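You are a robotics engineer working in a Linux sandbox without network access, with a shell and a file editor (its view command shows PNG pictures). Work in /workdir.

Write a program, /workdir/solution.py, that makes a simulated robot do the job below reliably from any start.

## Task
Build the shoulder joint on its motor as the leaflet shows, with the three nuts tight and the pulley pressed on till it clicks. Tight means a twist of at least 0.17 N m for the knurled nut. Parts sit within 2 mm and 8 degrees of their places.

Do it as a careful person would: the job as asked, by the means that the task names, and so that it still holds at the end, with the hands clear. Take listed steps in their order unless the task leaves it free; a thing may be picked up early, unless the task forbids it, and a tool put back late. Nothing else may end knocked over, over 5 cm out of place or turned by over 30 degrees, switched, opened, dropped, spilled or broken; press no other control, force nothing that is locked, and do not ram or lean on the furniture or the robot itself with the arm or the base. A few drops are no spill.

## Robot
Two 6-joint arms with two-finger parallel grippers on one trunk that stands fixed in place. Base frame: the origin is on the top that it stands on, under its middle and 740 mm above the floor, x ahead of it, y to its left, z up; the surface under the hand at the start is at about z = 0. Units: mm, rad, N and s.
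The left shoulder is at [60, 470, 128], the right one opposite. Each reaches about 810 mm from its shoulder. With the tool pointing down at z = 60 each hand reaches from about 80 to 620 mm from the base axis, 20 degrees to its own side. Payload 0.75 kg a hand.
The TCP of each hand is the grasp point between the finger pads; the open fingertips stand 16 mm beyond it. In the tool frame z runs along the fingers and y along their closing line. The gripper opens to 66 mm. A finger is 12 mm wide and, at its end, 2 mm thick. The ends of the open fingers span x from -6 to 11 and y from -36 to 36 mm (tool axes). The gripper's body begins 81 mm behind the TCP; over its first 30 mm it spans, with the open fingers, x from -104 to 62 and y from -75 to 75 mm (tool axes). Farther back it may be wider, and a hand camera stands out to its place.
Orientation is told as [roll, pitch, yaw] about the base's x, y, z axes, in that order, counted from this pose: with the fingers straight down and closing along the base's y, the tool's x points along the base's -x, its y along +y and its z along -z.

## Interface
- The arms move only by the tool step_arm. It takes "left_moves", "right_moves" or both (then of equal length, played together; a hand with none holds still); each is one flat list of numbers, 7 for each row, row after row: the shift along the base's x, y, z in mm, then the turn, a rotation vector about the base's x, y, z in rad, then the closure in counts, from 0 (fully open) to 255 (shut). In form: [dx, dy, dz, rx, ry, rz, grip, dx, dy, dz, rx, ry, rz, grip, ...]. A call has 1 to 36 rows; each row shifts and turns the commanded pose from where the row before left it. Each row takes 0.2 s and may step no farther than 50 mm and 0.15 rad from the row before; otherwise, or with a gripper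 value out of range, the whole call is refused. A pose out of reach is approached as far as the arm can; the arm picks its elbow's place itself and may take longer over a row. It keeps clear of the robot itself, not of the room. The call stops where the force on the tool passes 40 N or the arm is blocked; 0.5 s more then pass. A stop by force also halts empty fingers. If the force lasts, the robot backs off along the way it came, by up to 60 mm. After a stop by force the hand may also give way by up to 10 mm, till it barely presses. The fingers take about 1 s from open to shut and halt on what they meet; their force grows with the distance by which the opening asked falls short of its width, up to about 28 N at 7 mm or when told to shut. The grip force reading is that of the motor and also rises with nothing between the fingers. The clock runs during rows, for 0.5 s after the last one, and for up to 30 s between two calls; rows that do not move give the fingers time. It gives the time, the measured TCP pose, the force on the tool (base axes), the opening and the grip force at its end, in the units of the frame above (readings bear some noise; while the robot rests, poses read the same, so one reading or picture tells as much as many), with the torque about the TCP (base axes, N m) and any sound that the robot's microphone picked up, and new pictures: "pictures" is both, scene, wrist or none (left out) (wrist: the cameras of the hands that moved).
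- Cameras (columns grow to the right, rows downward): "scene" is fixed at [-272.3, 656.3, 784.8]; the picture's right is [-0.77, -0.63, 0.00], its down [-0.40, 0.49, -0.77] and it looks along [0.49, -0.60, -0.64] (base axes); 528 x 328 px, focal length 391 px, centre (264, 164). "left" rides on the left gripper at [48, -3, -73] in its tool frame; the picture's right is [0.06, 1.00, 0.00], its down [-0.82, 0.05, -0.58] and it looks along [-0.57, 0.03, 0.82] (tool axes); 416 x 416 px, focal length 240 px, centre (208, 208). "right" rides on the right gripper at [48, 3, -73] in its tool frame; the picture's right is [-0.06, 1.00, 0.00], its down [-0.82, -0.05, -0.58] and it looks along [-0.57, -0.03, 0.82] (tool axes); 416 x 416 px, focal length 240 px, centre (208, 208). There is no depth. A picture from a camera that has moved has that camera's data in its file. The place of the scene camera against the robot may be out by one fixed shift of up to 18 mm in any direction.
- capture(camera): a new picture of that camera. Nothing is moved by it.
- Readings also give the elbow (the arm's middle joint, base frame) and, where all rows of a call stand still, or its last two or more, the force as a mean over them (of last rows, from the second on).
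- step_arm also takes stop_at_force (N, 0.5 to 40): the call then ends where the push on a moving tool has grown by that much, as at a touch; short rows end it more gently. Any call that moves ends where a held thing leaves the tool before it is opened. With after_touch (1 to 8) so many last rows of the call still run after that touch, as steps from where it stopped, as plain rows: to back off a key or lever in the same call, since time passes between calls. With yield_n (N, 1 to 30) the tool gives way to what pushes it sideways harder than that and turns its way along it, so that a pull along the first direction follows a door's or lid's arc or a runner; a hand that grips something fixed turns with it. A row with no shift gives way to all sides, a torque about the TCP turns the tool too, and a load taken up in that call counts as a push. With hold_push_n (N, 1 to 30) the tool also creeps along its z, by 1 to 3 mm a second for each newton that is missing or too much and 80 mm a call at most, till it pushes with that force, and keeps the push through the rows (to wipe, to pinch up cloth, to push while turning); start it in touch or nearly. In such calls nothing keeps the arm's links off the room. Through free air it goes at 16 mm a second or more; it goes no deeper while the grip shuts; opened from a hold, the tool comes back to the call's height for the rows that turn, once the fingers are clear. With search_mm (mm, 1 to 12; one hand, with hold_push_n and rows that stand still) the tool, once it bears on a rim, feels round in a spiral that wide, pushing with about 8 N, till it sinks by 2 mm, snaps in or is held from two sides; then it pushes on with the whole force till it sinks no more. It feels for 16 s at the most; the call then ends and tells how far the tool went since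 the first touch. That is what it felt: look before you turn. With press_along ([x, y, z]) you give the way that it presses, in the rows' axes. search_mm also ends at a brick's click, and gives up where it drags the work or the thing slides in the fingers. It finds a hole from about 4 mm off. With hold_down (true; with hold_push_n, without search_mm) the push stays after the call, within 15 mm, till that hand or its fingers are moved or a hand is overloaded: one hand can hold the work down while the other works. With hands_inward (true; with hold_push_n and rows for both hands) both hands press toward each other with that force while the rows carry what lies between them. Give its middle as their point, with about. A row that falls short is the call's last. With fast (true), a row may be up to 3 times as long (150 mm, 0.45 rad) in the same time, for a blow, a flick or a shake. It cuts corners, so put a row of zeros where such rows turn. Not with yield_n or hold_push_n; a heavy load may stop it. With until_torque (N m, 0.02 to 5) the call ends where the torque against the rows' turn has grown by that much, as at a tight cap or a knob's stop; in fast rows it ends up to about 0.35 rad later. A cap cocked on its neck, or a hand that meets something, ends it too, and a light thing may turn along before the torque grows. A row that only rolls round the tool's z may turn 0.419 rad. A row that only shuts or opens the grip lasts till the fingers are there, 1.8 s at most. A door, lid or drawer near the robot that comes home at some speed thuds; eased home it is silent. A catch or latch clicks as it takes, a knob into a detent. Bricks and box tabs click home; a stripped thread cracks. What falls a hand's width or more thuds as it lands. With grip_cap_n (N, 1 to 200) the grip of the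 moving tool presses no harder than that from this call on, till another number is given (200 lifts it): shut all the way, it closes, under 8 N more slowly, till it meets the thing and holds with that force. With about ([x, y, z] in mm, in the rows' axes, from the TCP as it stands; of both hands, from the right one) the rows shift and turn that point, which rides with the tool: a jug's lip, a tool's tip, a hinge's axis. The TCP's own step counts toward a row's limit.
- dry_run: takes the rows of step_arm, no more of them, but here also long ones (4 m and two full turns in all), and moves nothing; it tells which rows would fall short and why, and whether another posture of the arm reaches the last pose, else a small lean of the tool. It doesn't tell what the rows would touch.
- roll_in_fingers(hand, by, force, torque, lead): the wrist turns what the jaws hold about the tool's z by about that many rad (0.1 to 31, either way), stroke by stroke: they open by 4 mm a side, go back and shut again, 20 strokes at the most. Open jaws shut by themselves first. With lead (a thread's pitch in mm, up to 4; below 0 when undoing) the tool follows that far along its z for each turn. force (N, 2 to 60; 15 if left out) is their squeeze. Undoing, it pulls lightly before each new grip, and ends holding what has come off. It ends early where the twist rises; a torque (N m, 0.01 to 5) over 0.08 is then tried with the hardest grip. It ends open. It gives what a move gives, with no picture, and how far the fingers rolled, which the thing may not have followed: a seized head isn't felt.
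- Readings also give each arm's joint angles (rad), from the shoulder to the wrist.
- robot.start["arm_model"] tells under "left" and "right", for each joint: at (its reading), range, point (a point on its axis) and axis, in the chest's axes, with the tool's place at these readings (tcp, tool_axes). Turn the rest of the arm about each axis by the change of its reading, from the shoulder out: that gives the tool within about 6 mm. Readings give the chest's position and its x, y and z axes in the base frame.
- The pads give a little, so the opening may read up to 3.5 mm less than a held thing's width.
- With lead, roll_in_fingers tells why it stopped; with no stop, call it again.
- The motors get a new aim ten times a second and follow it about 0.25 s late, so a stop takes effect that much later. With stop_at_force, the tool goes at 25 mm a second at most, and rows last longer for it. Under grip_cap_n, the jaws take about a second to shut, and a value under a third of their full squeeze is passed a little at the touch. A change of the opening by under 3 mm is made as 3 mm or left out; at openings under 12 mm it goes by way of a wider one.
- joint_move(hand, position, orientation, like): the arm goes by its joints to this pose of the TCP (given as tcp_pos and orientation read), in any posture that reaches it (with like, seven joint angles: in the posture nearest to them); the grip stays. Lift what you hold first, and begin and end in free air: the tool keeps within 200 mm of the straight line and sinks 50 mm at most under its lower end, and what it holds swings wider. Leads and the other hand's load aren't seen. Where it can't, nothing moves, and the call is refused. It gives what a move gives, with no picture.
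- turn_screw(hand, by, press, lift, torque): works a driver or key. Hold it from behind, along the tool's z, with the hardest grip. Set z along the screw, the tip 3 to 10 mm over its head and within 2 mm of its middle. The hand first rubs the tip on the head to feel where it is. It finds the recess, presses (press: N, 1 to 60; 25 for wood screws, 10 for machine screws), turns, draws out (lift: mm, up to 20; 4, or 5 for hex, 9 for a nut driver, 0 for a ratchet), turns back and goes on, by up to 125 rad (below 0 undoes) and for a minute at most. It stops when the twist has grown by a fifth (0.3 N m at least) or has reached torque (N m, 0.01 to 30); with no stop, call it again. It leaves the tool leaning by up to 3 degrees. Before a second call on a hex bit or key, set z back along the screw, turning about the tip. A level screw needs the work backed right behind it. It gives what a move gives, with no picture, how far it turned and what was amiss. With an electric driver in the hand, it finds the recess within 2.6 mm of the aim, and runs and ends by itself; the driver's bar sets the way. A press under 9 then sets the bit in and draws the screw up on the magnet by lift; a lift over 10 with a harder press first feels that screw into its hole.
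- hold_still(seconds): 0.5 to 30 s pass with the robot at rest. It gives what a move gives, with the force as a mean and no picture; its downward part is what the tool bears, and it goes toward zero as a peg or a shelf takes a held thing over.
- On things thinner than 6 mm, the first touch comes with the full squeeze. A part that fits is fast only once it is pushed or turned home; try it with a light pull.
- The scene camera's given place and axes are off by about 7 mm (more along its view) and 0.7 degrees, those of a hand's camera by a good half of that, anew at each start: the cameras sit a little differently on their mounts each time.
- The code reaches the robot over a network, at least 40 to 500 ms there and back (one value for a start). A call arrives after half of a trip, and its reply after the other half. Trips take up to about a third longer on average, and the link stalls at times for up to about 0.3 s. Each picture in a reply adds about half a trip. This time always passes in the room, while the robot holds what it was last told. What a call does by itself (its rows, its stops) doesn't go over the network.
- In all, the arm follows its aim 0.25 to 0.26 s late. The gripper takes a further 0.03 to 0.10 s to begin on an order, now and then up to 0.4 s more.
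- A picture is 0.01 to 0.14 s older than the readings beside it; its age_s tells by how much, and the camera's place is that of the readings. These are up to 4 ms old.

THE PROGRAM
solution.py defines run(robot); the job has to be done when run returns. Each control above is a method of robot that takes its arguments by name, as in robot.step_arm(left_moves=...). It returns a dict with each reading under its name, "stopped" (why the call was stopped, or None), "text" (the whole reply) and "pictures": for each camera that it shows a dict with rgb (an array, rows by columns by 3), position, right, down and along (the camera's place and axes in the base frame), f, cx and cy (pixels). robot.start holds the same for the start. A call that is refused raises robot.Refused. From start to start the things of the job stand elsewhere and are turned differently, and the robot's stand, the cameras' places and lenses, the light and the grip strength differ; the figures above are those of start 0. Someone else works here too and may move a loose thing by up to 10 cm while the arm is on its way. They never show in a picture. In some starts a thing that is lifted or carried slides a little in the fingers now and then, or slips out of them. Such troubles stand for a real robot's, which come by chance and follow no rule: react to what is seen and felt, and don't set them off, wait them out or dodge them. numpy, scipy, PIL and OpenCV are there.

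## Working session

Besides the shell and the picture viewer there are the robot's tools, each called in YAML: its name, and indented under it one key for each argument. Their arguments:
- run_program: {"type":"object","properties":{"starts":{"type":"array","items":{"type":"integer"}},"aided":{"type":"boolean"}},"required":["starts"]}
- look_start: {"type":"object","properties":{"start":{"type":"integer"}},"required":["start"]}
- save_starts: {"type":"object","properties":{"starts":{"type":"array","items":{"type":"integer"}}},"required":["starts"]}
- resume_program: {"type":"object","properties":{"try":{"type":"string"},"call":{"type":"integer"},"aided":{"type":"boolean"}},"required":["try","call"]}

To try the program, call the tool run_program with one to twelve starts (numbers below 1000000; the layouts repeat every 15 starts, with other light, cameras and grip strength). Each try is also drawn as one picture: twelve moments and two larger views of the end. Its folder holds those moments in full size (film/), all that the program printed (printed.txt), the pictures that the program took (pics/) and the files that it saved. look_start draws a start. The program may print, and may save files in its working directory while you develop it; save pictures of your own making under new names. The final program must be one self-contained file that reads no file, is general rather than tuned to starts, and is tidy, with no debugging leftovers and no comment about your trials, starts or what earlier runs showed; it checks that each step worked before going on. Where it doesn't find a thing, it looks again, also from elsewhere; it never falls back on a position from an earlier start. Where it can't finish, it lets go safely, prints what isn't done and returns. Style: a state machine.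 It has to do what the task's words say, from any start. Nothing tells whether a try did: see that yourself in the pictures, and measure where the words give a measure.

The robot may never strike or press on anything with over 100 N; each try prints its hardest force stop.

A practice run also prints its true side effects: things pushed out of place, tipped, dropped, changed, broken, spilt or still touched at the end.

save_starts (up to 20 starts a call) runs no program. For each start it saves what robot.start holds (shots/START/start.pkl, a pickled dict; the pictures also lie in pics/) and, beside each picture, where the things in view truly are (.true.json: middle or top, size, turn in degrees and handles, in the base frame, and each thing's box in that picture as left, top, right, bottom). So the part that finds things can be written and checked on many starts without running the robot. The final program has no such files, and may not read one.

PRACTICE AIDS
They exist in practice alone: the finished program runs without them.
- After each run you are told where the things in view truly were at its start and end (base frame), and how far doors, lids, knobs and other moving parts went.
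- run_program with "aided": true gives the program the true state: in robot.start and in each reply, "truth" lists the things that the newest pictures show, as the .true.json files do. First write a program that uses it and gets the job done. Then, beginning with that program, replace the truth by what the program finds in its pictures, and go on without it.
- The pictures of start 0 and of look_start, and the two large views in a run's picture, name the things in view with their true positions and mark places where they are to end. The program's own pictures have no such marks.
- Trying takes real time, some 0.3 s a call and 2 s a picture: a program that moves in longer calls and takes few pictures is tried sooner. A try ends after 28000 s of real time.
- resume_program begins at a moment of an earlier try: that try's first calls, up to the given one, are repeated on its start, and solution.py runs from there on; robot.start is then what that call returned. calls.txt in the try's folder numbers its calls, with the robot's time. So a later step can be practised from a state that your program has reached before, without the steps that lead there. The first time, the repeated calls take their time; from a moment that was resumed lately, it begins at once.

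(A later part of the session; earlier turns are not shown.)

run_program:
  starts: [64,65,66,67,68,69,70,71,72,73]
  aided: false

```text
start 64: the program ran to its end; ended at 840 s after 277 calls; force stops 0; side effects: none; picture: runs/036_start64/film.png
truly, at the start (base frame, mm): shoulder motor middle [143.0, 10.0, 43.0], turned -85.0 degrees; brass roller middle [18.0, 288.0, 19.0], turned -68.0 degrees; brass roller middle [37.0, 242.0, 19.0], turned -68.0 degrees; brass roller middle [75.0, 149.0, 19.0], turned -68.0 degrees; spacer sleeve middle [103.0, 214.0, 23.0], turned -68.0 degrees; spacer sleeve middle [122.0, 168.0, 23.0], turned -68.0 degrees; spacer sleeve middle [111.0, 326.0, 23.0], turned -68.0 degrees; nylon washer middle [168.0, 187.0, 17.0], turned -68.0 degrees; orange cam middle [230.0, 125.0, 5.0], turned -123.0 degrees; orange lobed disc middle [7.0, -92.0, 5.0], turned -96.0 degrees; blue cam middle [237.0, 208.0, 5.0], turned -88.0 degrees; blue lobed disc middle [50.0, -260.0, 5.0], turned -90.0 degrees; output hub middle [108.0, -333.0, 27.0], turned -81.0 degrees; three-armed cover middle [219.0, -199.0, 9.0], turned -70.0 degrees; knurled nut middle [294.0, 150.0, 7.0], turned -85.0 degrees; knurled nut middle [284.0, 222.0, 7.0], turned -87.0 degrees
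truly, at the end (base frame, mm): shoulder motor middle [143.0, 11.0, 43.0], turned -86.0 degrees; brass roller middle [175.0, -5.0, 55.0], turned -52.0 degrees; brass roller middle [140.0, 46.0, 55.0], turned -30.0 degrees; brass roller middle [111.0, 26.0, 55.0], turned 14.0 degrees; brass roller middle [114.0, -9.0, 55.0], turned -19.0 degrees; brass roller middle [145.0, -24.0, 55.0], turned -34.0 degrees; brass roller middle [172.0, 30.0, 55.0], turned -92.0 degrees; spacer sleeve middle [103.0, 218.0, 23.0], turned -68.0 degrees; spacer sleeve middle [121.0, 172.0, 23.0], turned -68.0 degrees; spacer sleeve middle [112.0, 330.0, 23.0], turned -68.0 degrees; nylon washer middle [143.0, 11.0, 54.0], turned -78.0 degrees; orange lobed disc middle [143.0, 11.0, 49.0], turned -85.0 degrees; blue cam middle [143.0, 13.0, 60.0], turned -87.0 degrees; blue lobed disc middle [141.0, 14.0, 60.0], turned 129.0 degrees; output hub middle [202.0, -283.0, 18.0], turned -106.0 degrees; three-armed cover middle [219.0, -199.0, 9.0], turned -70.0 degrees
  102 s  the orange cam is in place
  136 s  the roller is in place
  171 s  the roller is in place
  208 s  the roller is in place
  246 s  the roller is in place
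  282 s  the roller is in place
  316 s  the roller is in place
  380 s  plan_grip: the orange disc cannot go to its seat from where it is
  395 s  take: the orange disc is not as it was seen
  477 s  the orange disc is in place
  520 s  the washer is in place
  549 s  the blue cam is in place
  587 s  the blue disc is in place
  587 s  find_pins: the hub's pins cannot be seen where it stands
  648 s  take: the right arm stopped short (stopped in row 8 (right hand): the held thing left the tool; the commanded pose is now the measured one)
  689 s  examine: the hub is not as it was seen
  746 s  plan_grip: the hub cannot go to its seat from where it is
  761 s  plan_relay: the hub cannot be reached
  765 s  plan_grip: the hub cannot go to its seat from where it is
  780 s  plan_relay: the hub cannot be reached
  784 s  examine: the hub is not as it was seen
  835 s  survey: no hub was found
Not done: hub, sleeve, sleeve, sleeve, cover, nut, nut, nut, pulley

start 65: the program ran to its end; ended at 1260 s after 518 calls; force stops 0; side effects: none; picture: runs/036_start65/film.png
truly, at the start (base frame, mm): shoulder motor middle [171.0, 4.0, 43.0], turned -87.0 degrees; spacer sleeve middle [118.0, 183.0, 23.0], turned -95.0 degrees; spacer sleeve middle [114.0, 134.0, 23.0], turned -95.0 degrees; spacer sleeve middle [176.0, 279.0, 23.0], turned -95.0 degrees; nylon washer middle [163.0, 129.0, 17.0], turned -95.0 degrees; orange cam middle [354.0, 37.0, 5.0], turned -106.0 degrees; orange lobed disc middle [56.0, -183.0, 5.0], turned -98.0 degrees; blue cam middle [353.0, 115.0, 5.0], turned -118.0 degrees; blue lobed disc middle [64.0, -274.0, 5.0], turned -73.0 degrees; output hub middle [193.0, -386.0, 27.0], turned -92.0 degrees; three-armed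 cover middle [255.0, -186.0, 9.0], turned -65.0 degrees; knurled nut middle [307.0, 226.0, 7.0], turned -111.0 degrees; knurled nut middle [256.0, 286.0, 7.0], turned -114.0 degrees; knurled nut middle [325.0, 276.0, 7.0], turned -119.0 degrees; belt pulley middle [341.0, -313.0, 8.0], turned -74.0 degrees; leaflet middle [539.0, 75.0, 133.0], turned -91.0 degrees
truly, at the end (base frame, mm): shoulder motor middle [170.0, 5.0, 43.0], turned -88.0 degrees; brass roller middle [140.0, -14.0, 55.0], turned -107.0 degrees; brass roller middle [169.0, 40.0, 55.0], turned -99.0 degrees; blue lobed disc middle [169.0, 8.0, 60.0], turned 126.0 degrees; output hub middle [170.0, 5.0, 74.0], turned -19.0 degrees; three-armed cover middle [171.0, -9.0, 81.0], turned -88.0 degrees; knurled nut middle [119.0, 32.0, 84.0], turned -123.0 degrees; knurled nut middle [172.0, -53.0, 84.0], turned -176.0 degrees; knurled nut middle [220.0, 35.0, 84.0], turned -61.0 degrees; belt pulley middle [170.0, 5.0, 100.0], turned -142.0 degrees; peg board middle [119.0, 214.0, 11.0], turned -95.0 degrees; parts bin middle [525.0, 410.0, 63.0], turned -87.0 degrees; filament spool middle [535.0, -480.0, 31.0], turned -71.0 degrees; leaflet middle [539.0, 75.0, 133.0], turned -91.0 degrees
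  108 s  the orange cam is in place
  142 s  the roller is in place
  182 s  the roller is in place
  215 s  the roller is in place
  255 s  the roller is in place
  287 s  the roller is in place
  326 s  the roller is in place
  439 s  the orange disc is in place
  474 s  the washer is in place
  508 s  the blue cam is in place
  551 s  the blue disc is in place
  602 s  the hub is in place
  648 s  the sleeve is in place
  682 s  the sleeve is in place
  719 s  the sleeve is in place
  760 s  the cover is in place
  897 s  the nut has taken a twist of 0.28 N m
  901 s  the nut is in place
 1049 s  the nut has taken a twist of 0.29 N m
 1053 s  the nut is in place
 1201 s  the nut has taken a twist of 0.29 N m
 1205 s  the nut is in place
 1252 s  the pulley has clicked
 1256 s  the pulley is in place
The joint is built.

start 66: the program ran to its end; ended at 1361 s after 548 calls; force stops 0; side effects: none; picture: runs/036_start66/film.png
truly, at the start (base frame, mm): shoulder motor middle [179.0, -15.0, 43.0], turned -76.0 degrees; brass roller middle [7.0, 260.0, 19.0], turned -77.0 degrees; brass roller middle [18.0, 211.0, 19.0], turned -77.0 degrees; brass roller middle [29.0, 162.0, 19.0], turned -77.0 degrees; brass roller middle [40.0, 113.0, 19.0], turned -77.0 degrees; brass roller middle [56.0, 271.0, 19.0], turned -77.0 degrees; brass roller middle [67.0, 222.0, 19.0], turned -77.0 degrees; spacer sleeve middle [78.0, 173.0, 23.0], turned -77.0 degrees; spacer sleeve middle [89.0, 124.0, 23.0], turned -77.0 degrees; spacer sleeve middle [105.0, 282.0, 23.0], turned -77.0 degrees; nylon washer middle [138.0, 136.0, 17.0], turned -77.0 degrees; orange cam middle [344.0, 10.0, 5.0], turned -65.0 degrees; orange lobed disc middle [41.0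, -139.0, 5.0], turned -111.0 degrees; blue cam middle [224.0, 106.0, 5.0], turned -123.0 degrees; blue lobed disc middle [112.0, -285.0, 5.0], turned -101.0 degrees; output hub middle [-11.0, -250.0, 27.0], turned -75.0 degrees
truly, at the end (base frame, mm): shoulder motor middle [179.0, -15.0, 43.0], turned -73.0 degrees; brass roller middle [203.0, 11.0, 55.0], turned -98.0 degrees; brass roller middle [154.0, -41.0, 55.0], turned 160.0 degrees; brass roller middle [168.0, 19.0, 55.0], turned -31.0 degrees; brass roller middle [144.0, -7.0, 55.0], turned -39.0 degrees; spacer sleeve middle [218.0, 28.0, 58.0], turned -85.0 degrees; spacer sleeve middle [196.0, -70.0, 58.0], turned -72.0 degrees; spacer sleeve middle [122.0, -2.0, 59.0], turned -102.0 degrees; blue lobed disc middle [176.0, -12.0, 60.0], turned 143.0 degrees; output hub middle [179.0, -15.0, 74.0], turned -75.0 degrees; three-armed cover middle [183.0, -28.0, 82.0], turned -73.0 degrees; knurled nut middle [195.0, -71.0, 84.0], turned -128.0 degrees; knurled nut middle [218.0, 27.0, 84.0], turned -29.0 degrees; knurled nut middle [122.0, -2.0, 85.0], turned 3.0 degrees; belt pulley middle [179.0, -15.0, 100.0], turned -28.0 degrees; peg board middle [73.0, 202.0, 11.0], turned -78.0 degrees
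   74 s  approach: the orange cam is not as it was seen
  153 s  the orange cam is in place
  189 s  the roller is in place
  224 s  the roller is in place
  256 s  the roller is in place
  291 s  the roller is in place
  320 s  the roller is in place
  356 s  the roller is in place
  470 s  the orange disc is in place
  514 s  the washer is in place
  556 s  the blue cam is in place
  598 s  the blue disc is in place
  646 s  the hub is in place
  694 s  the sleeve is in place
  730 s  the sleeve is in place
  776 s  the sleeve is in place
  814 s  the cover is in place
  966 s  the nut has taken a twist of 0.29 N m
  970 s  the nut is in place
 1128 s  the nut has taken a twist of 0.25 N m
 1131 s  the nut is in place
 1131 s  plan_grip: the nut cannot go to its seat from where it is
 1309 s  the nut has taken a twist of 0.22 N m
 1313 s  the nut is in place
 1353 s  the pulley has clicked
 1357 s  the pulley is in place
The joint is built.

start 67: the program ran to its end; ended at 1303 s after 528 calls; force stops 0; side effects: none; picture: runs/036_start67/film.png
truly, at the start (base frame, mm): shoulder motor middle [188.0, 17.0, 43.0], turned -83.0 degrees; brass roller middle [28.0, 312.0, 19.0], turned -96.0 degrees; brass roller middle [23.0, 263.0, 19.0], turned -96.0 degrees; brass roller middle [18.0, 213.0, 19.0], turned -96.0 degrees; brass roller middle [12.0, 163.0, 19.0], turned -96.0 degrees; brass roller middle [78.0, 307.0, 19.0], turned -96.0 degrees; brass roller middle [73.0, 257.0, 19.0], turned -96.0 degrees; spacer sleeve middle [67.0, 208.0, 23.0], turned -96.0 degrees; spacer sleeve middle [62.0, 158.0, 23.0], turned -96.0 degrees; spacer sleeve middle [128.0, 302.0, 23.0], turned -96.0 degrees; nylon washer middle [112.0,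 153.0, 17.0], turned -96.0 degrees; orange cam middle [321.0, 118.0, 5.0], turned -89.0 degrees; orange lobed disc middle [126.0, -114.0, 5.0], turned -99.0 degrees; blue cam middle [364.0, 61.0, 5.0], turned -70.0 degrees; blue lobed disc middle [112.0, -273.0, 5.0], turned -102.0 degrees; output hub middle [-1.0, -275.0, 27.0], turned -95.0 degrees
truly, at the end (base frame, mm): shoulder motor middle [187.0, 17.0, 43.0], turned -82.0 degrees; brass roller middle [215.0, 38.0, 55.0], turned -113.0 degrees; brass roller middle [182.0, 52.0, 55.0], turned -102.0 degrees; brass roller middle [155.0, 30.0, 55.0], turned -75.0 degrees; brass roller middle [159.0, -4.0, 55.0], turned -71.0 degrees; spacer sleeve middle [195.0, -40.0, 58.0], turned -75.0 degrees; spacer sleeve middle [234.0, 52.0, 58.0], turned -54.0 degrees; spacer sleeve middle [134.0, 39.0, 58.0], turned -99.0 degrees; orange lobed disc middle [189.0, 16.0, 49.0], turned -155.0 degrees; blue lobed disc middle [186.0, 20.0, 60.0], turned 136.0 degrees; output hub middle [187.0, 17.0, 74.0], turned -155.0 degrees; three-armed cover middle [189.0, 3.0, 81.0], turned -83.0 degrees; knurled nut middle [195.0, -40.0, 84.0], turned -130.0 degrees; knurled nut middle [134.0, 39.0, 84.0], turned -146.0 degrees; knurled nut middle [233.0, 52.0, 84.0], turned -91.0 degrees; belt pulley middle [187.0, 18.0, 100.0], turned -129.0 degrees
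   96 s  the orange cam is in place
  128 s  the roller is in place
  159 s  the roller is in place
  190 s  the roller is in place
  222 s  the roller is in place
  261 s  the roller is in place
  295 s  the roller is in place
  407 s  the orange disc is in place
  438 s  the washer is in place
  483 s  the blue cam is in place
  527 s  the blue disc is in place
  588 s  the hub is in place
  624 s  the sleeve is in place
  661 s  the sleeve is in place
  700 s  the sleeve is in place
  731 s  survey: no cover was found
  804 s  the cover is in place
  938 s  the nut has taken a twist of 0.23 N m
  942 s  the nut is in place
 1079 s  the nut has taken a twist of 0.26 N m
 1083 s  the nut is in place
 1213 s  the nut has taken a twist of 0.22 N m
 1217 s  the nut is in place
 1272 s  inspect: the pulley is not home (2.0 mm high, turned by 0.00 rad)
 1295 s  the pulley has clicked
 1299 s  the pulley is in place
The joint is built.

start 68: the program ran to its end; ended at 1260 s after 509 calls; force stops 0; side effects: none; picture: runs/036_start68/film.png
truly, at the start (base frame, mm): shoulder motor middle [179.0, 50.0, 43.0], turned -77.0 degrees; brass roller middle [-11.0, 329.0, 19.0], turned -84.0 degrees; brass roller middle [-6.0, 280.0, 19.0], turned -84.0 degrees; brass roller middle [-1.0, 230.0, 19.0], turned -84.0 degrees; brass roller middle [4.0, 180.0, 19.0], turned -84.0 degrees; brass roller middle [39.0, 334.0, 19.0], turned -84.0 degrees; brass roller middle [44.0, 285.0, 19.0], turned -84.0 degrees; spacer sleeve middle [49.0, 235.0, 23.0], turned -84.0 degrees; spacer sleeve middle [54.0, 185.0, 23.0], turned -84.0 degrees; spacer sleeve middle [89.0, 339.0, 23.0], turned -84.0 degrees; nylon washer middle [103.0, 190.0, 17.0],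 turned -84.0 degrees; orange cam middle [229.0, 187.0, 5.0], turned -106.0 degrees; orange lobed disc middle [36.0, -116.0, 5.0], turned -87.0 degrees; blue cam middle [295.0, 253.0, 5.0], turned -83.0 degrees; blue lobed disc middle [95.0, -254.0, 5.0], turned -91.0 degrees; output hub middle [166.0, -343.0, 27.0], turned -71.0 degrees
truly, at the end (base frame, mm): shoulder motor middle [178.0, 50.0, 43.0], turned -75.0 degrees; brass roller middle [188.0, 16.0, 55.0], turned -34.0 degrees; brass roller middle [153.0, 25.0, 55.0], turned -26.0 degrees; brass roller middle [169.0, 84.0, 55.0], turned -52.0 degrees; spacer sleeve middle [194.0, -6.0, 58.0], turned -73.0 degrees; spacer sleeve middle [219.0, 92.0, 58.0], turned -94.0 degrees; spacer sleeve middle [122.0, 65.0, 58.0], turned -57.0 degrees; orange lobed disc middle [178.0, 48.0, 49.0], turned -3.0 degrees; blue lobed disc middle [176.0, 53.0, 60.0], turned 144.0 degrees; output hub middle [179.0, 50.0, 74.0], turned -2.0 degrees; three-armed cover middle [182.0, 37.0, 81.0], turned -75.0 degrees; knurled nut middle [219.0, 92.0, 84.0], turned -141.0 degrees; knurled nut middle [122.0, 65.0, 84.0], turned -123.0 degrees; knurled nut middle [194.0, -6.0, 84.0], turned 175.0 degrees; belt pulley middle [179.0, 50.0, 100.0], turned -53.0 degrees; peg board middle [47.0, 263.0, 11.0], turned -85.0 degrees
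  110 s  the orange cam is in place
  154 s  the roller is in place
  187 s  the roller is in place
  224 s  the roller is in place
  257 s  the roller is in place
  298 s  the roller is in place
  333 s  the roller is in place
  446 s  the orange disc is in place
  480 s  the washer is in place
  516 s  the blue cam is in place
  563 s  the blue disc is in place
  612 s  the hub is in place
  659 s  the sleeve is in place
  692 s  the sleeve is in place
  732 s  the sleeve is in place
  778 s  the cover is in place
  916 s  the nut has taken a twist of 0.27 N m
  920 s  the nut is in place
 1052 s  the nut has taken a twist of 0.27 N m
 1056 s  the nut is in place
 1207 s  the nut has taken a twist of 0.27 N m
 1210 s  the nut is in place
 1252 s  the pulley has clicked
 1255 s  the pulley is in place
The joint is built.

start 69: the program ran to its end; ended at 1371 s after 505 calls; force stops 0; side effects: none; picture: runs/036_start69/film.png
truly, at the start (base frame, mm): shoulder motor middle [200.0, -16.0, 43.0], turned -70.0 degrees; brass roller middle [29.0, 295.0, 19.0], turned -101.0 degrees; brass roller middle [19.0, 246.0, 19.0], turned -101.0 degrees; brass roller middle [9.0, 197.0, 19.0], turned -101.0 degrees; brass roller middle [-1.0, 148.0, 19.0], turned -101.0 degrees; brass roller middle [78.0, 286.0, 19.0], turned -101.0 degrees; brass roller middle [68.0, 237.0, 19.0], turned -101.0 degrees; spacer sleeve middle [58.0, 188.0, 23.0], turned -101.0 degrees; spacer sleeve middle [48.0, 139.0, 23.0], turned -101.0 degrees; spacer sleeve middle [127.0, 276.0, 23.0], turned -101.0 degrees; nylon washer middle [97.0, 129.0, 17.0], turned -101.0 degrees; orange cam middle [208.0, 101.0, 5.0], turned -66.0 degrees; orange lobed disc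 middle [9.0, -124.0, 5.0], turned -109.0 degrees; blue cam middle [279.0, 106.0, 5.0], turned -57.0 degrees; output hub middle [231.0, -378.0, 27.0], turned -108.0 degrees; three-armed cover middle [227.0, -202.0, 9.0], turned -71.0 degrees
truly, at the end (base frame, mm): shoulder motor middle [199.0, -16.0, 43.0], turned -66.0 degrees; brass roller middle [185.0, 16.0, 55.0], turned -106.0 degrees; brass roller middle [178.0, -44.0, 55.0], turned -82.0 degrees; spacer sleeve middle [234.0, 31.0, 59.0], turned -122.0 degrees; blue lobed disc middle [197.0, -13.0, 60.0], turned 146.0 degrees; output hub middle [199.0, -16.0, 74.0], turned -72.0 degrees; three-armed cover middle [205.0, -30.0, 82.0], turned -67.0 degrees; knurled nut middle [233.0, 31.0, 85.0], turned -10.0 degrees; knurled nut middle [141.0, -10.0, 84.0], turned -126.0 degrees; knurled nut middle [223.0, -69.0, 84.0], turned -111.0 degrees; belt pulley middle [199.0, -17.0, 100.0], turned -60.0 degrees; peg board middle [64.0, 218.0, 11.0], turned -101.0 degrees; leaflet middle [448.0, 91.0, 133.0], turned -97.0 degrees; parts bin middle [525.0, 410.0, 63.0], turned -87.0 degrees; filament spool middle [535.0, -480.0, 31.0], turned -71.0 degrees
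  108 s  the orange cam is in place
  144 s  the roller is in place
  185 s  the roller is in place
  228 s  the roller is in place
  275 s  the roller is in place
  310 s  the roller is in place
  355 s  the roller is in place
  483 s  the orange disc is in place
  537 s  the washer is in place
  578 s  the blue cam is in place
  621 s  the blue disc is in place
  670 s  the hub is in place
  712 s  the sleeve is in place
  755 s  the sleeve is in place
  795 s  the sleeve is in place
  840 s  the cover is in place
  998 s  the nut has taken a twist of 0.40 N m
 1002 s  the nut is in place
 1157 s  the nut has taken a twist of 0.33 N m
 1161 s  the nut is in place
 1310 s  the nut has taken a twist of 0.28 N m
 1315 s  the nut is in place
 1362 s  the pulley has clicked
 1366 s  the pulley is in place
The joint is built.

start 70: the program ran to its end; ended at 1318 s after 539 calls; force stops 0; side effects: none; picture: runs/036_start70/film.png
truly, at the start (base frame, mm): shoulder motor middle [147.0, -1.0, 43.0], turned -101.0 degrees; brass roller middle [90.0, 332.0, 19.0], turned -117.0 degrees; brass roller middle [68.0, 287.0, 19.0], turned -117.0 degrees; brass roller middle [45.0, 243.0, 19.0], turned -117.0 degrees; brass roller middle [23.0, 198.0, 19.0], turned -117.0 degrees; brass roller middle [135.0, 310.0, 19.0], turned -117.0 degrees; brass roller middle [112.0, 265.0, 19.0], turned -117.0 degrees; spacer sleeve middle [90.0, 220.0, 23.0], turned -117.0 degrees; spacer sleeve middle [67.0, 175.0, 23.0], turned -117.0 degrees; spacer sleeve middle [179.0, 287.0, 23.0], turned -117.0 degrees; nylon washer middle [112.0, 153.0, 17.0], turned -117.0 degrees; orange cam middle [298.0, 6.0, 5.0], turned -122.0 degrees; orange lobed disc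 middle [94.0, -197.0, 5.0], turned -121.0 degrees; blue cam middle [280.0, 98.0, 5.0], turned -71.0 degrees; blue lobed disc middle [0.0, -137.0, 5.0], turned -68.0 degrees; output hub middle [101.0, -335.0, 27.0], turned -115.0 degrees
truly, at the end (base frame, mm): shoulder motor middle [148.0, 0.0, 43.0], turned -98.0 degrees; brass roller middle [153.0, 34.0, 55.0], turned -119.0 degrees; brass roller middle [143.0, -35.0, 55.0], turned -120.0 degrees; brass roller middle [180.0, 13.0, 55.0], turned -159.0 degrees; brass roller middle [120.0, 21.0, 55.0], turned -81.0 degrees; brass roller middle [115.0, -13.0, 55.0], turned -56.0 degrees; spacer sleeve middle [202.0, 21.0, 58.0], turned -105.0 degrees; spacer sleeve middle [102.0, 36.0, 58.0], turned -52.0 degrees; spacer sleeve middle [140.0, -58.0, 58.0], turned -137.0 degrees; orange lobed disc middle [150.0, -2.0, 49.0], turned -171.0 degrees; blue lobed disc middle [146.0, 1.0, 60.0], turned -169.0 degrees; output hub middle [148.0, -1.0, 74.0], turned -99.0 degrees; three-armed cover middle [146.0, -15.0, 81.0], turned -98.0 degrees; knurled nut middle [202.0, 21.0, 84.0], turned -78.0 degrees; knurled nut middle [140.0, -58.0, 84.0], turned -158.0 degrees; knurled nut middle [102.0, 35.0, 84.0], turned -131.0 degrees
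  103 s  the orange cam is in place
  141 s  the roller is in place
  174 s  the roller is in place
  204 s  the roller is in place
  236 s  the roller is in place
  266 s  the roller is in place
  301 s  the roller is in place
  419 s  the orange disc is in place
  459 s  the washer is in place
  496 s  the blue cam is in place
  549 s  the blue disc is in place
  549 s  find_pins: the hub's pins cannot be seen where it stands
  631 s  the hub is in place
  681 s  the sleeve is in place
  717 s  the sleeve is in place
  756 s  the sleeve is in place
  796 s  the cover is in place
  926 s  the nut has taken a twist of 0.28 N m
  930 s  the nut is in place
 1073 s  the nut has taken a twist of 0.35 N m
 1077 s  the nut is in place
 1268 s  the nut has taken a twist of 0.34 N m
 1271 s  the nut is in place
 1310 s  the pulley has clicked
 1314 s  the pulley is in place
The joint is built.

start 71: the program ran to its end; ended at 1147 s after 467 calls; force stops 0; side effects: none; picture: runs/036_start71/film.png
truly, at the start (base frame, mm): shoulder motor middle [203.0, 61.0, 43.0], turned -83.0 degrees; brass roller middle [65.0, 341.0, 19.0], turned -88.0 degrees; brass roller middle [67.0, 291.0, 19.0], turned -88.0 degrees; brass roller middle [69.0, 241.0, 19.0], turned -88.0 degrees; brass roller middle [72.0, 191.0, 19.0], turned -88.0 degrees; brass roller middle [115.0, 343.0, 19.0], turned -88.0 degrees; brass roller middle [117.0, 293.0, 19.0], turned -88.0 degrees; spacer sleeve middle [119.0, 244.0, 23.0], turned -88.0 degrees; spacer sleeve middle [122.0, 194.0, 23.0], turned -88.0 degrees; spacer sleeve middle [165.0, 346.0, 23.0], turned -88.0 degrees; nylon washer middle [171.0, 196.0, 17.0], turned -88.0 degrees; orange cam middle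 [267.0, 166.0, 5.0], turned -90.0 degrees; orange lobed disc middle [78.0, -91.0, 5.0], turned -68.0 degrees; blue cam middle [346.0, 147.0, 5.0], turned -108.0 degrees; blue lobed disc middle [44.0, -214.0, 5.0], turned -49.0 degrees; output hub middle [132.0, -319.0, 27.0], turned -85.0 degrees
truly, at the end (base frame, mm): shoulder motor middle [201.0, 28.0, 43.0], turned -114.0 degrees; brass roller middle [166.0, 24.0, 55.0], turned -102.0 degrees; brass roller middle [215.0, 60.0, 55.0], turned -93.0 degrees; brass roller middle [221.0, 0.0, 55.0], turned -116.0 degrees; orange lobed disc middle [200.0, 24.0, 49.0], turned 103.0 degrees; output hub middle [201.0, 28.0, 74.0], turned 175.0 degrees; three-armed cover middle [195.0, 14.0, 82.0], turned -114.0 degrees; knurled nut middle [336.0, 209.0, 7.0], turned -114.0 degrees; knurled nut middle [177.0, -25.0, 87.0], turned -13.0 degrees; knurled nut middle [294.0, 285.0, 7.0], turned -68.0 degrees; belt pulley middle [323.0, -235.0, 8.0], turned -108.0 degrees; peg board middle [117.0, 268.0, 11.0], turned -88.0 degrees; filament spool middle [535.0, -430.0, 31.0], turned -71.0 degrees; leaflet middle [492.0, -61.0, 133.0], turned -95.0 degrees; parts bin middle [525.0, 460.0, 63.0], turned -87.0 degrees
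  104 s  the orange cam is in place
  142 s  the roller is in place
  151 s  take: the roller is not as it was seen
  219 s  the roller is in place
  282 s  the roller is in place
  310 s  the roller is in place
  339 s  the roller is in place
  421 s  the roller is in place
  531 s  the orange disc is in place
  593 s  the washer is in place
  631 s  the blue cam is in place
  665 s  the blue disc is in place
  721 s  the hub is in place
  757 s  the sleeve is in place
  764 s  take: the sleeve is not as it was seen
  839 s  the sleeve is in place
  877 s  the sleeve is in place
  911 s  the cover is in place
  922 s  take: the nut is not as it was seen
 1040 s  run_down: the left arm stopped short (stopped in row 10 (left hand): the held thing left the tool; the commanded pose is now the measured one)
 1047 s  inspect: the nut is not home (1.6 mm high, turned by -0.00 rad)
 1070 s  run_down: the fingers missed the nut
 1080 s  inspect: the nut is not home (1.4 mm high, turned by -0.00 rad)
 1103 s  run_down: the fingers missed the nut
 1113 s  inspect: the nut is not home (2.1 mm high, turned by -0.00 rad)
 1134 s  run_down: the left arm stopped short (stopped in row 10 (left hand): the held thing left the tool; the commanded pose is now the measured one)
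 1143 s  inspect: the nut is not home (2.1 mm high, turned by -0.00 rad)
Not done: nut, nut, nut, pulley

start 72: the program ran to its end; ended at 1518 s after 543 calls; force stops 0; side effects: none; picture: runs/036_start72/film.png
truly, at the start (base frame, mm): shoulder motor middle [218.0, 32.0, 43.0], turned -74.0 degrees; brass roller middle [7.0, 320.0, 19.0], turned -86.0 degrees; brass roller middle [11.0, 270.0, 19.0], turned -86.0 degrees; brass roller middle [14.0, 220.0, 19.0], turned -86.0 degrees; brass roller middle [18.0, 170.0, 19.0], turned -86.0 degrees; brass roller middle [57.0, 324.0, 19.0], turned -86.0 degrees; brass roller middle [61.0, 274.0, 19.0], turned -86.0 degrees; spacer sleeve middle [64.0, 224.0, 23.0], turned -86.0 degrees; spacer sleeve middle [68.0, 174.0, 23.0], turned -86.0 degrees; spacer sleeve middle [107.0, 327.0, 23.0], turned -86.0 degrees; nylon washer middle [118.0, 178.0, 17.0], turned -86.0 degrees; orange cam middle [287.0, 193.0, 5.0], turned -70.0 degrees; orange lobed disc middle [77.0, -81.0, 5.0], turned -82.0 degrees; blue cam middle [212.0, 212.0, 5.0], turned -95.0 degrees; blue lobed disc middle [14.0, -194.0, 5.0], turned -85.0 degrees; output hub middle [113.0, -317.0, 27.0], turned -110.0 degrees
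truly, at the end (base frame, mm): shoulder motor middle [217.0, 32.0, 43.0], turned -74.0 degrees; brass roller middle [252.0, 23.0, 55.0], turned -28.0 degrees; brass roller middle [208.0, 66.0, 55.0], turned -93.0 degrees; brass roller middle [193.0, 7.0, 55.0], turned -62.0 degrees; spacer sleeve middle [258.0, 74.0, 59.0], turned -45.0 degrees; blue lobed disc middle [216.0, 35.0, 60.0], turned 144.0 degrees; output hub middle [218.0, 32.0, 74.0], turned -146.0 degrees; three-armed cover middle [222.0, 18.0, 82.0], turned -74.0 degrees; knurled nut middle [161.0, 46.0, 84.0], turned -84.0 degrees; knurled nut middle [233.0, -24.0, 84.0], turned -141.0 degrees; knurled nut middle [258.0, 74.0, 85.0], turned -28.0 degrees; belt pulley middle [218.0, 31.0, 100.0], turned -66.0 degrees; peg board middle [63.0, 258.0, 11.0], turned -86.0 degrees; leaflet middle [457.0, 115.0, 133.0], turned -102.0 degrees; filament spool middle [535.0, -430.0, 31.0], turned -71.0 degrees; parts bin middle [525.0, 460.0, 63.0], turned -87.0 degrees
   73 s  approach: the orange cam is not as it was seen
  147 s  the orange cam is in place
  186 s  the roller is in place
  226 s  the roller is in place
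  262 s  the roller is in place
  301 s  the roller is in place
  339 s  the roller is in place
  374 s  the roller is in place
  499 s  the orange disc is in place
  541 s  the washer is in place
  580 s  the blue cam is in place
  630 s  the blue disc is in place
  630 s  find_pins: the hub's pins cannot be seen where it stands
  712 s  the hub is in place
  747 s  survey: no sleeve was found
  844 s  the sleeve is in place
  882 s  the sleeve is in place
  924 s  the sleeve is in place
  968 s  the cover is in place
 1123 s  the nut has taken a twist of 0.24 N m
 1127 s  the nut is in place
 1268 s  the nut has taken a twist of 0.23 N m
 1272 s  the nut is in place
 1277 s  approach: the nut is not as it was seen
 1467 s  the nut has taken a twist of 0.26 N m
 1470 s  the nut is in place
 1509 s  the pulley has clicked
 1513 s  the pulley is in place
The joint is built.

start 73: the program ran to its end; ended at 941 s after 295 calls; force stops 0; side effects: none; picture: runs/036_start73/film.png
truly, at the start (base frame, mm): shoulder motor middle [217.0, -7.0, 43.0], turned -111.0 degrees; brass roller middle [72.0, 310.0, 19.0], turned -95.0 degrees; brass roller middle [67.0, 260.0, 19.0], turned -95.0 degrees; brass roller middle [62.0, 211.0, 19.0], turned -95.0 degrees; brass roller middle [57.0, 161.0, 19.0], turned -95.0 degrees; brass roller middle [121.0, 305.0, 19.0], turned -95.0 degrees; brass roller middle [117.0, 256.0, 19.0], turned -95.0 degrees; spacer sleeve middle [112.0, 206.0, 23.0], turned -95.0 degrees; spacer sleeve middle [107.0, 156.0, 23.0], turned -95.0 degrees; spacer sleeve middle [171.0, 301.0, 23.0], turned -95.0 degrees; nylon washer middle [157.0, 151.0, 17.0], turned -95.0 degrees; orange cam middle [233.0, 109.0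, 5.0], turned -94.0 degrees; orange lobed disc middle [73.0, -168.0, 5.0], turned -85.0 degrees; blue cam middle [232.0, 179.0, 5.0], turned -95.0 degrees; blue lobed disc middle [64.0, -292.0, 5.0], turned -62.0 degrees; output hub middle [229.0, -385.0, 27.0], turned -108.0 degrees
truly, at the end (base frame, mm): shoulder motor middle [217.0, -7.0, 43.0], turned -111.0 degrees; brass roller middle [204.0, -40.0, 55.0], turned -115.0 degrees; brass roller middle [239.0, -34.0, 55.0], turned -81.0 degrees; brass roller middle [252.0, -2.0, 55.0], turned 26.0 degrees; brass roller middle [182.0, -12.0, 55.0], turned -67.0 degrees; brass roller middle [195.0, 20.0, 55.0], turned -79.0 degrees; brass roller middle [230.0, 26.0, 55.0], turned -77.0 degrees; spacer sleeve middle [112.0, 210.0, 23.0], turned -96.0 degrees; spacer sleeve middle [107.0, 160.0, 23.0], turned -96.0 degrees; spacer sleeve middle [172.0, 305.0, 23.0], turned -96.0 degrees; orange lobed disc middle [215.0, -8.0, 49.0], turned -40.0 degrees; blue cam middle [218.0, -5.0, 60.0], turned -111.0 degrees; blue lobed disc middle [219.0, -6.0, 60.0], turned -38.0 degrees; output hub middle [236.0, -475.0, 18.0], turned 83.0 degrees; three-armed cover middle [259.0, -193.0, 9.0], turned -59.0 degrees; knurled nut middle [312.0, 215.0, 7.0], turned -79.0 degrees
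  102 s  the orange cam is in place
  136 s  the roller is in place
  167 s  the roller is in place
  199 s  the roller is in place
  236 s  the roller is in place
  276 s  the roller is in place
  307 s  the roller is in place
  417 s  the orange disc is in place
  452 s  the washer is in place
  495 s  the blue cam is in place
  499 s  plan_grip: the blue disc cannot go to its seat from where it is
  570 s  the blue disc is in place
  591 s  take: the right arm stopped short (stopped in row 9 (right hand): the held thing left the tool; the commanded pose is now the measured one)
  633 s  examine: the hub is not as it was seen
  692 s  examine: the hub is not as it was seen
  745 s  survey: no hub was found
  791 s  survey: no hub was found
  832 s  survey: no hub was found
  867 s  survey: no hub was found
  901 s  survey: no hub was found
  936 s  survey: no hub was found
Not done: hub, sleeve, sleeve, sleeve, cover, nut, nut, nut, pulley
```

```bash
cd /workdir/runs; for n in 64 73; do echo == $n; grep -n "left the tool" -B7 -A3 036_start$n/calls.txt | cut -c1-260; done; head -3 036_start73/calls.txt | cut -c1-300; ls 036_start73/pics | grep png | tail -90 | tr '\n' ' '; echo; ls 036_start64/pics | grep png | tail -50 | tr '\n' ' '; grep -n "def hub_shape" -A14 ../solution.py; grep -n "^class Kind" -A32 ../solution.py; grep -n "def upright_grips" -A28 ../solution.py; grep -n "def righting_grips" -A32 ../solution.py
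```

```text
== 64
== 73
1 1.6 s step_arm
2 3.1 s joint_move
3 4.5 s joint_move
201_left.png 202_left.png 210_left.png 212_left.png 213_left.png 215_left.png 217_left.png 218_left.png 233_left.png 235_right.png 237_right.png 238_right.png 239_right.png 240_right.png 244_right.png 246_right.png 247_right.png 248_right.png 249_right.png 250_right.png 261_right.png 263_right.png 265_right.png 267_right.png 268_right.png 269_right.png 271_right.png 272_right.png 273_right.png 274_right.png 276_right.png 277_right.png 278_right.png 280_right.png 281_right.png 283_right.png 284_right.png 285_right.png 286_right.png 287_right.png 288_right.png 289_right.png 293_left.png 294_left.png 295_left.png 296_left.png 297_left.png 299_left.png 300_left.png 301_left.png 303_right.png 304_right.png 305_right.png 306_right.png 308_right.png 309_right.png 310_right.png 311_right.png 312_right.png 313_right.png 314_right.png 315_right.png 317_right.png 318_right.png 319_right.png 320_right.png 321_right.png 322_right.png 323_right.png 324_right.png 325_right.png 326_right.png 328_right.png 329_right.png 330_right.png 331_right.png 332_right.png 333_right.png 334_right.png 335_right.png 336_right.png 337_right.png 338_right.png 340_right.png 341_right.png 342_right.png 343_right.png 344_right.png 345_right.png 346_right.png 
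241_left.png 242_left.png 243_left.png 244_left.png 250_left.png 254_right.png 255_right.png 256_right.png 257_right.png 258_right.png 264_right.png 266_right.png 268_right.png 269_right.png 273_right.png 274_right.png 278_right.png 280_right.png 282_right.png 283_right.png 287_right.png 288_right.png 291_right.png 292_right.png 293_right.png 294_right.png 295_right.png 296_right.png 297_right.png 300_right.png 301_right.png 302_right.png 303_right.png 304_right.png 306_right.png 307_right.png 308_right.png 309_right.png 311_right.png 312_right.png 315_right.png 316_right.png 318_right.png 319_right.png 320_right.png 322_right.png 323_right.png 324_right.png 325_right.png 326_right.png 453:def hub_shape():
454-    shape = Shape().post(22.9, 20, 24).ring(22.9, 20).ring(22.9, 24)
455-    shape.post(10.9, 24, 44).ring(10.9, 24).ring(10.9, 44).solid(10, 44, 45)
456-    return shape.post(5.87, 45, 53).ring(5.87, 45).ring(5.87, 53).solid(4.87, 53, 54)
457-
458-
459-def cover_shape():
460-    """One of the three arms lies on +x."""
461-    shape = Shape().post(17.9, 5, 17).ring(17.9, 17).ring(17.9, 5).ring(11.3, 17).solid(29.8, 0, 5)
462-    arm = Shape().ring(3.4, 5, 58).solid(8.9, 0, 5, 58)
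463-    for z in (0, 5):
464-        arm.ring(8.9, z, 58, 0, -1.3, 1.3).ring(29.8, z, start=.55, end=2 * PI / 3 - .55)
465-        arm.line((26, 14.07, z), (58, 8.9, z), 25).line((26, -14.07, z), (58, -8.9, z), 25)
466-    for x in range(32, 56, 5):
467-        arm.solid(8.8 + (58 - x) * .16, 0, 5, x)
473:class Kind:
474-    """A kind of part. Its origin is the lowest point of its axis."""
475-
476-    def __init__(self, name, hand, shape, hues, level, rings, paint, width, bite, rest=0., period=0., throw=0., grips=None):
477-        self.name, self.hand, self.shape = name, hand, shape
478-        self.hues = hues                        # range of its hue in degrees, or None if it is grey
479-        self.level, self.rings = level, rings   # height and radii of the circles by which it is spotted
480-        self.paint = paint                      # radii between which its colour shows at that height
481-        self.width, self.bite = width, bite     # where it is gripped: its width, and the fingertips' height
482-        self.rest = rest                        # its height where it lies ready
483-        self.period = period                    # the turn after which it is the same again; 0 if it is round
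484-        self.grips = grips                      # (heading, x, y) of its good grips, if not all are good
485-        self.middle = np.array([throw, 0, 0])
486-        self.height = max(solid[4] for solid in shape.solids)
487-        bottom, top = shape.solids[0][3:]
488-        self.length, self.centre = top - bottom, self.middle + (0, 0, (bottom + top) / 2)   # of its round body
489-
490-    def resting(self, at, level, yaw, posture):
491-        """Its pose in this posture on a surface at this level, with its centre over a point."""
492-        heights = {STANDING: self.centre[2], LYING: self.width / 2, TOPPLED: 20.8, FLIPPED: self.height - self.centre[2]}
493-        z = level + heights[posture]
494-        return upright((at[0], at[1], z), yaw) @ frame(R=rot([0, posture, 0])) @ frame(-self.centre)
495-
496-
497-ORANGE, BLUE = (11, 34), (190, 250)
498-FIFTH = 2 * PI / 5
499-LOBE_GRIPS = [(side * PI / 2, -2.2, 0) for side in (-1, 1)]
500-ORANGE_CAM = Kind('orange cam', 'left', cam_shape(2.5), ORANGE, 8.5, [9.5], (6, 8.5), 19, 2.5, period=2 * PI, throw=2.5)
501-BLUE_CAM = Kind('blue cam', 'left', cam_shape(-2.5), BLUE, 8.5, [9.5], (6, 8.5), 19, 2.5, period=2 * PI, throw=-2.5)
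502-ROLLER = Kind('roller', 'left', tube_shape(6.4, 21, 3.25), (30, 65), 21, [6.4, 3.25], (4, 5.7), 13, 8, rest=BOARD)
503-SLEEVE = Kind('sleeve', 'left', tube_shape(6.95, 29, 3.3), None, 29, [6.95, 3.3], (4, 6), 14, 15, rest=BOARD)
504-WASHER = Kind('washer', 'left', tube_shape(13.6, 2.5, 4.4), None, 2.5, [13.6, 4.4], (6, 12), 27, -2.5, rest=16)
505-NUT = Kind('nut', 'left', nut_shape(), None, 14, [12.2, 3.2], (5, 11), 25, 4)
1088:def upright_grips(arm, part, place, leans, obstacles):
1089-    """Ways to move a standing part to a place; the tool leans only if it has to."""
1090-    kind, options = part.kind, []
1091-    bite = kind.bite if part.level >= kind.rest else max(kind.bite, .5)
1092-    grips = kind.grips or [(turn, *kind.middle[:2]) for turn in np.arange(0, kind.period or .1, PI / 18)]
1093-    for lean in leans:
1094-        if all(option[0] > 14 for option in options):
1095-            holds = [in_hand(turn, (x, y, bite + 5.5 * abs(lean)), lean) for turn, x, y in grips]
1096-            options += rate_grips(arm, kind, twins(kind, part.pose), holds, twins(kind, place), obstacles)
1097-    return options
1098-
1099-
1100-def righting_grips(arm, part, at, obstacles):
1101-    """Ways to tip a fallen part about a quarter turn upwards: the tool leans one way to take it, the other to put it."""
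1102-    kind, body, leans = part.kind, part.pose @ frame(part.kind.centre), (.7, .8, .9, 1.)
1103-    over, turns = frame(R=rot([PI, 0, 0])), [upright((0, 0, 0), k * PI / 6) for k in range(12)]
1104-    if part.posture == FLIPPED:
1105-        takes, tip, height = [body @ over @ turn for turn in turns], PI / 2, kind.width / 2
1106-    elif part.posture == TOPPLED:
1107-        takes, tip, height, leans = [part.pose @ frame((0, 0, 35.5))], .36, 40, (1.15, 1.22, 1.29, 1.36)
1108-    else:
1109-        takes, tip = [body] + [body @ over] * (kind in (ROLLER, SLEEVE)), .2
1110-        height = kind.centre[2] + .08 * kind.width
1111-    puts = [frame(at + (0, 0, height)) @ turn @ frame(R=rot([0, tip, 0])) for turn in turns]
1112-    holds = [in_hand(turn, (2, 0, -.5), -lean * np.cos(turn)) for turn in (0, PI) for lean in leans]
1113-    return [(cost, part.pose, held @ inv(take) @ part.pose, put @ inv(take) @ part.pose)
1114-            for cost, take, held, put in rate_grips(arm, kind, takes, holds, puts, obstacles)]
1115-
1116-
1100:def righting_grips(arm, part, at, obstacles):
1101-    """Ways to tip a fallen part about a quarter turn upwards: the tool leans one way to take it, the other to put it."""
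1102-    kind, body, leans = part.kind, part.pose @ frame(part.kind.centre), (.7, .8, .9, 1.)
1103-    over, turns = frame(R=rot([PI, 0, 0])), [upright((0, 0, 0), k * PI / 6) for k in range(12)]
1104-    if part.posture == FLIPPED:
1105-        takes, tip, height = [body @ over @ turn for turn in turns], PI / 2, kind.width / 2
1106-    elif part.posture == TOPPLED:
1107-        takes, tip, height, leans = [part.pose @ frame((0, 0, 35.5))], .36, 40, (1.15, 1.22, 1.29, 1.36)
1108-    else:
1109-        takes, tip = [body] + [body @ over] * (kind in (ROLLER, SLEEVE)), .2
1110-        height = kind.centre[2] + .08 * kind.width
1111-    puts = [frame(at + (0, 0, height)) @ turn @ frame(R=rot([0, tip, 0])) for turn in turns]
1112-    holds = [in_hand(turn, (2, 0, -.5), -lean * np.cos(turn)) for turn in (0, PI) for lean in leans]
1113-    return [(cost, part.pose, held @ inv(take) @ part.pose, put @ inv(take) @ part.pose)
1114-            for cost, take, held, put in rate_grips(arm, kind, takes, holds, puts, obstacles)]
1115-
1116-
1117-def sweep(arm, gap):
1118-    """The least and the greatest roll that the hand can take where it is, clear of the pole."""
1119-    def clear(roll):
1120-        placed = app(hanging(at, arm.heading(at) + roll), points)
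1121-        return pole.distance(placed[fingers]) > 6 and pole.distance(placed[~fingers]) > 15
1122-    pole, points, at = pole_shape(), tool_points(gap), arm.pose[:3, 3]
1123-    fingers = points[:, 2] > -40
1124-    spans = [list(rolls) for free, rolls in groupby(np.arange(-24, 25) / 10, clear) if free]
1125-    span = max((span for span in spans if span[0] - .4 < arm.roll < span[-1] + .4), key=len, default=[arm.roll])
1126-    return span[0], max(span[-1], span[0] + 1.3)
1127-
1128-
1129-def route(arm, goal, height):
1130-    """Poses that lead to the goal at no less than this height, well clear of the pole."""
1131-    start = arm.pose
1132-    if gap_xy(start, goal) < 25 and abs(wrap(yaw_of(start) - yaw_of(goal))) < .3:
```

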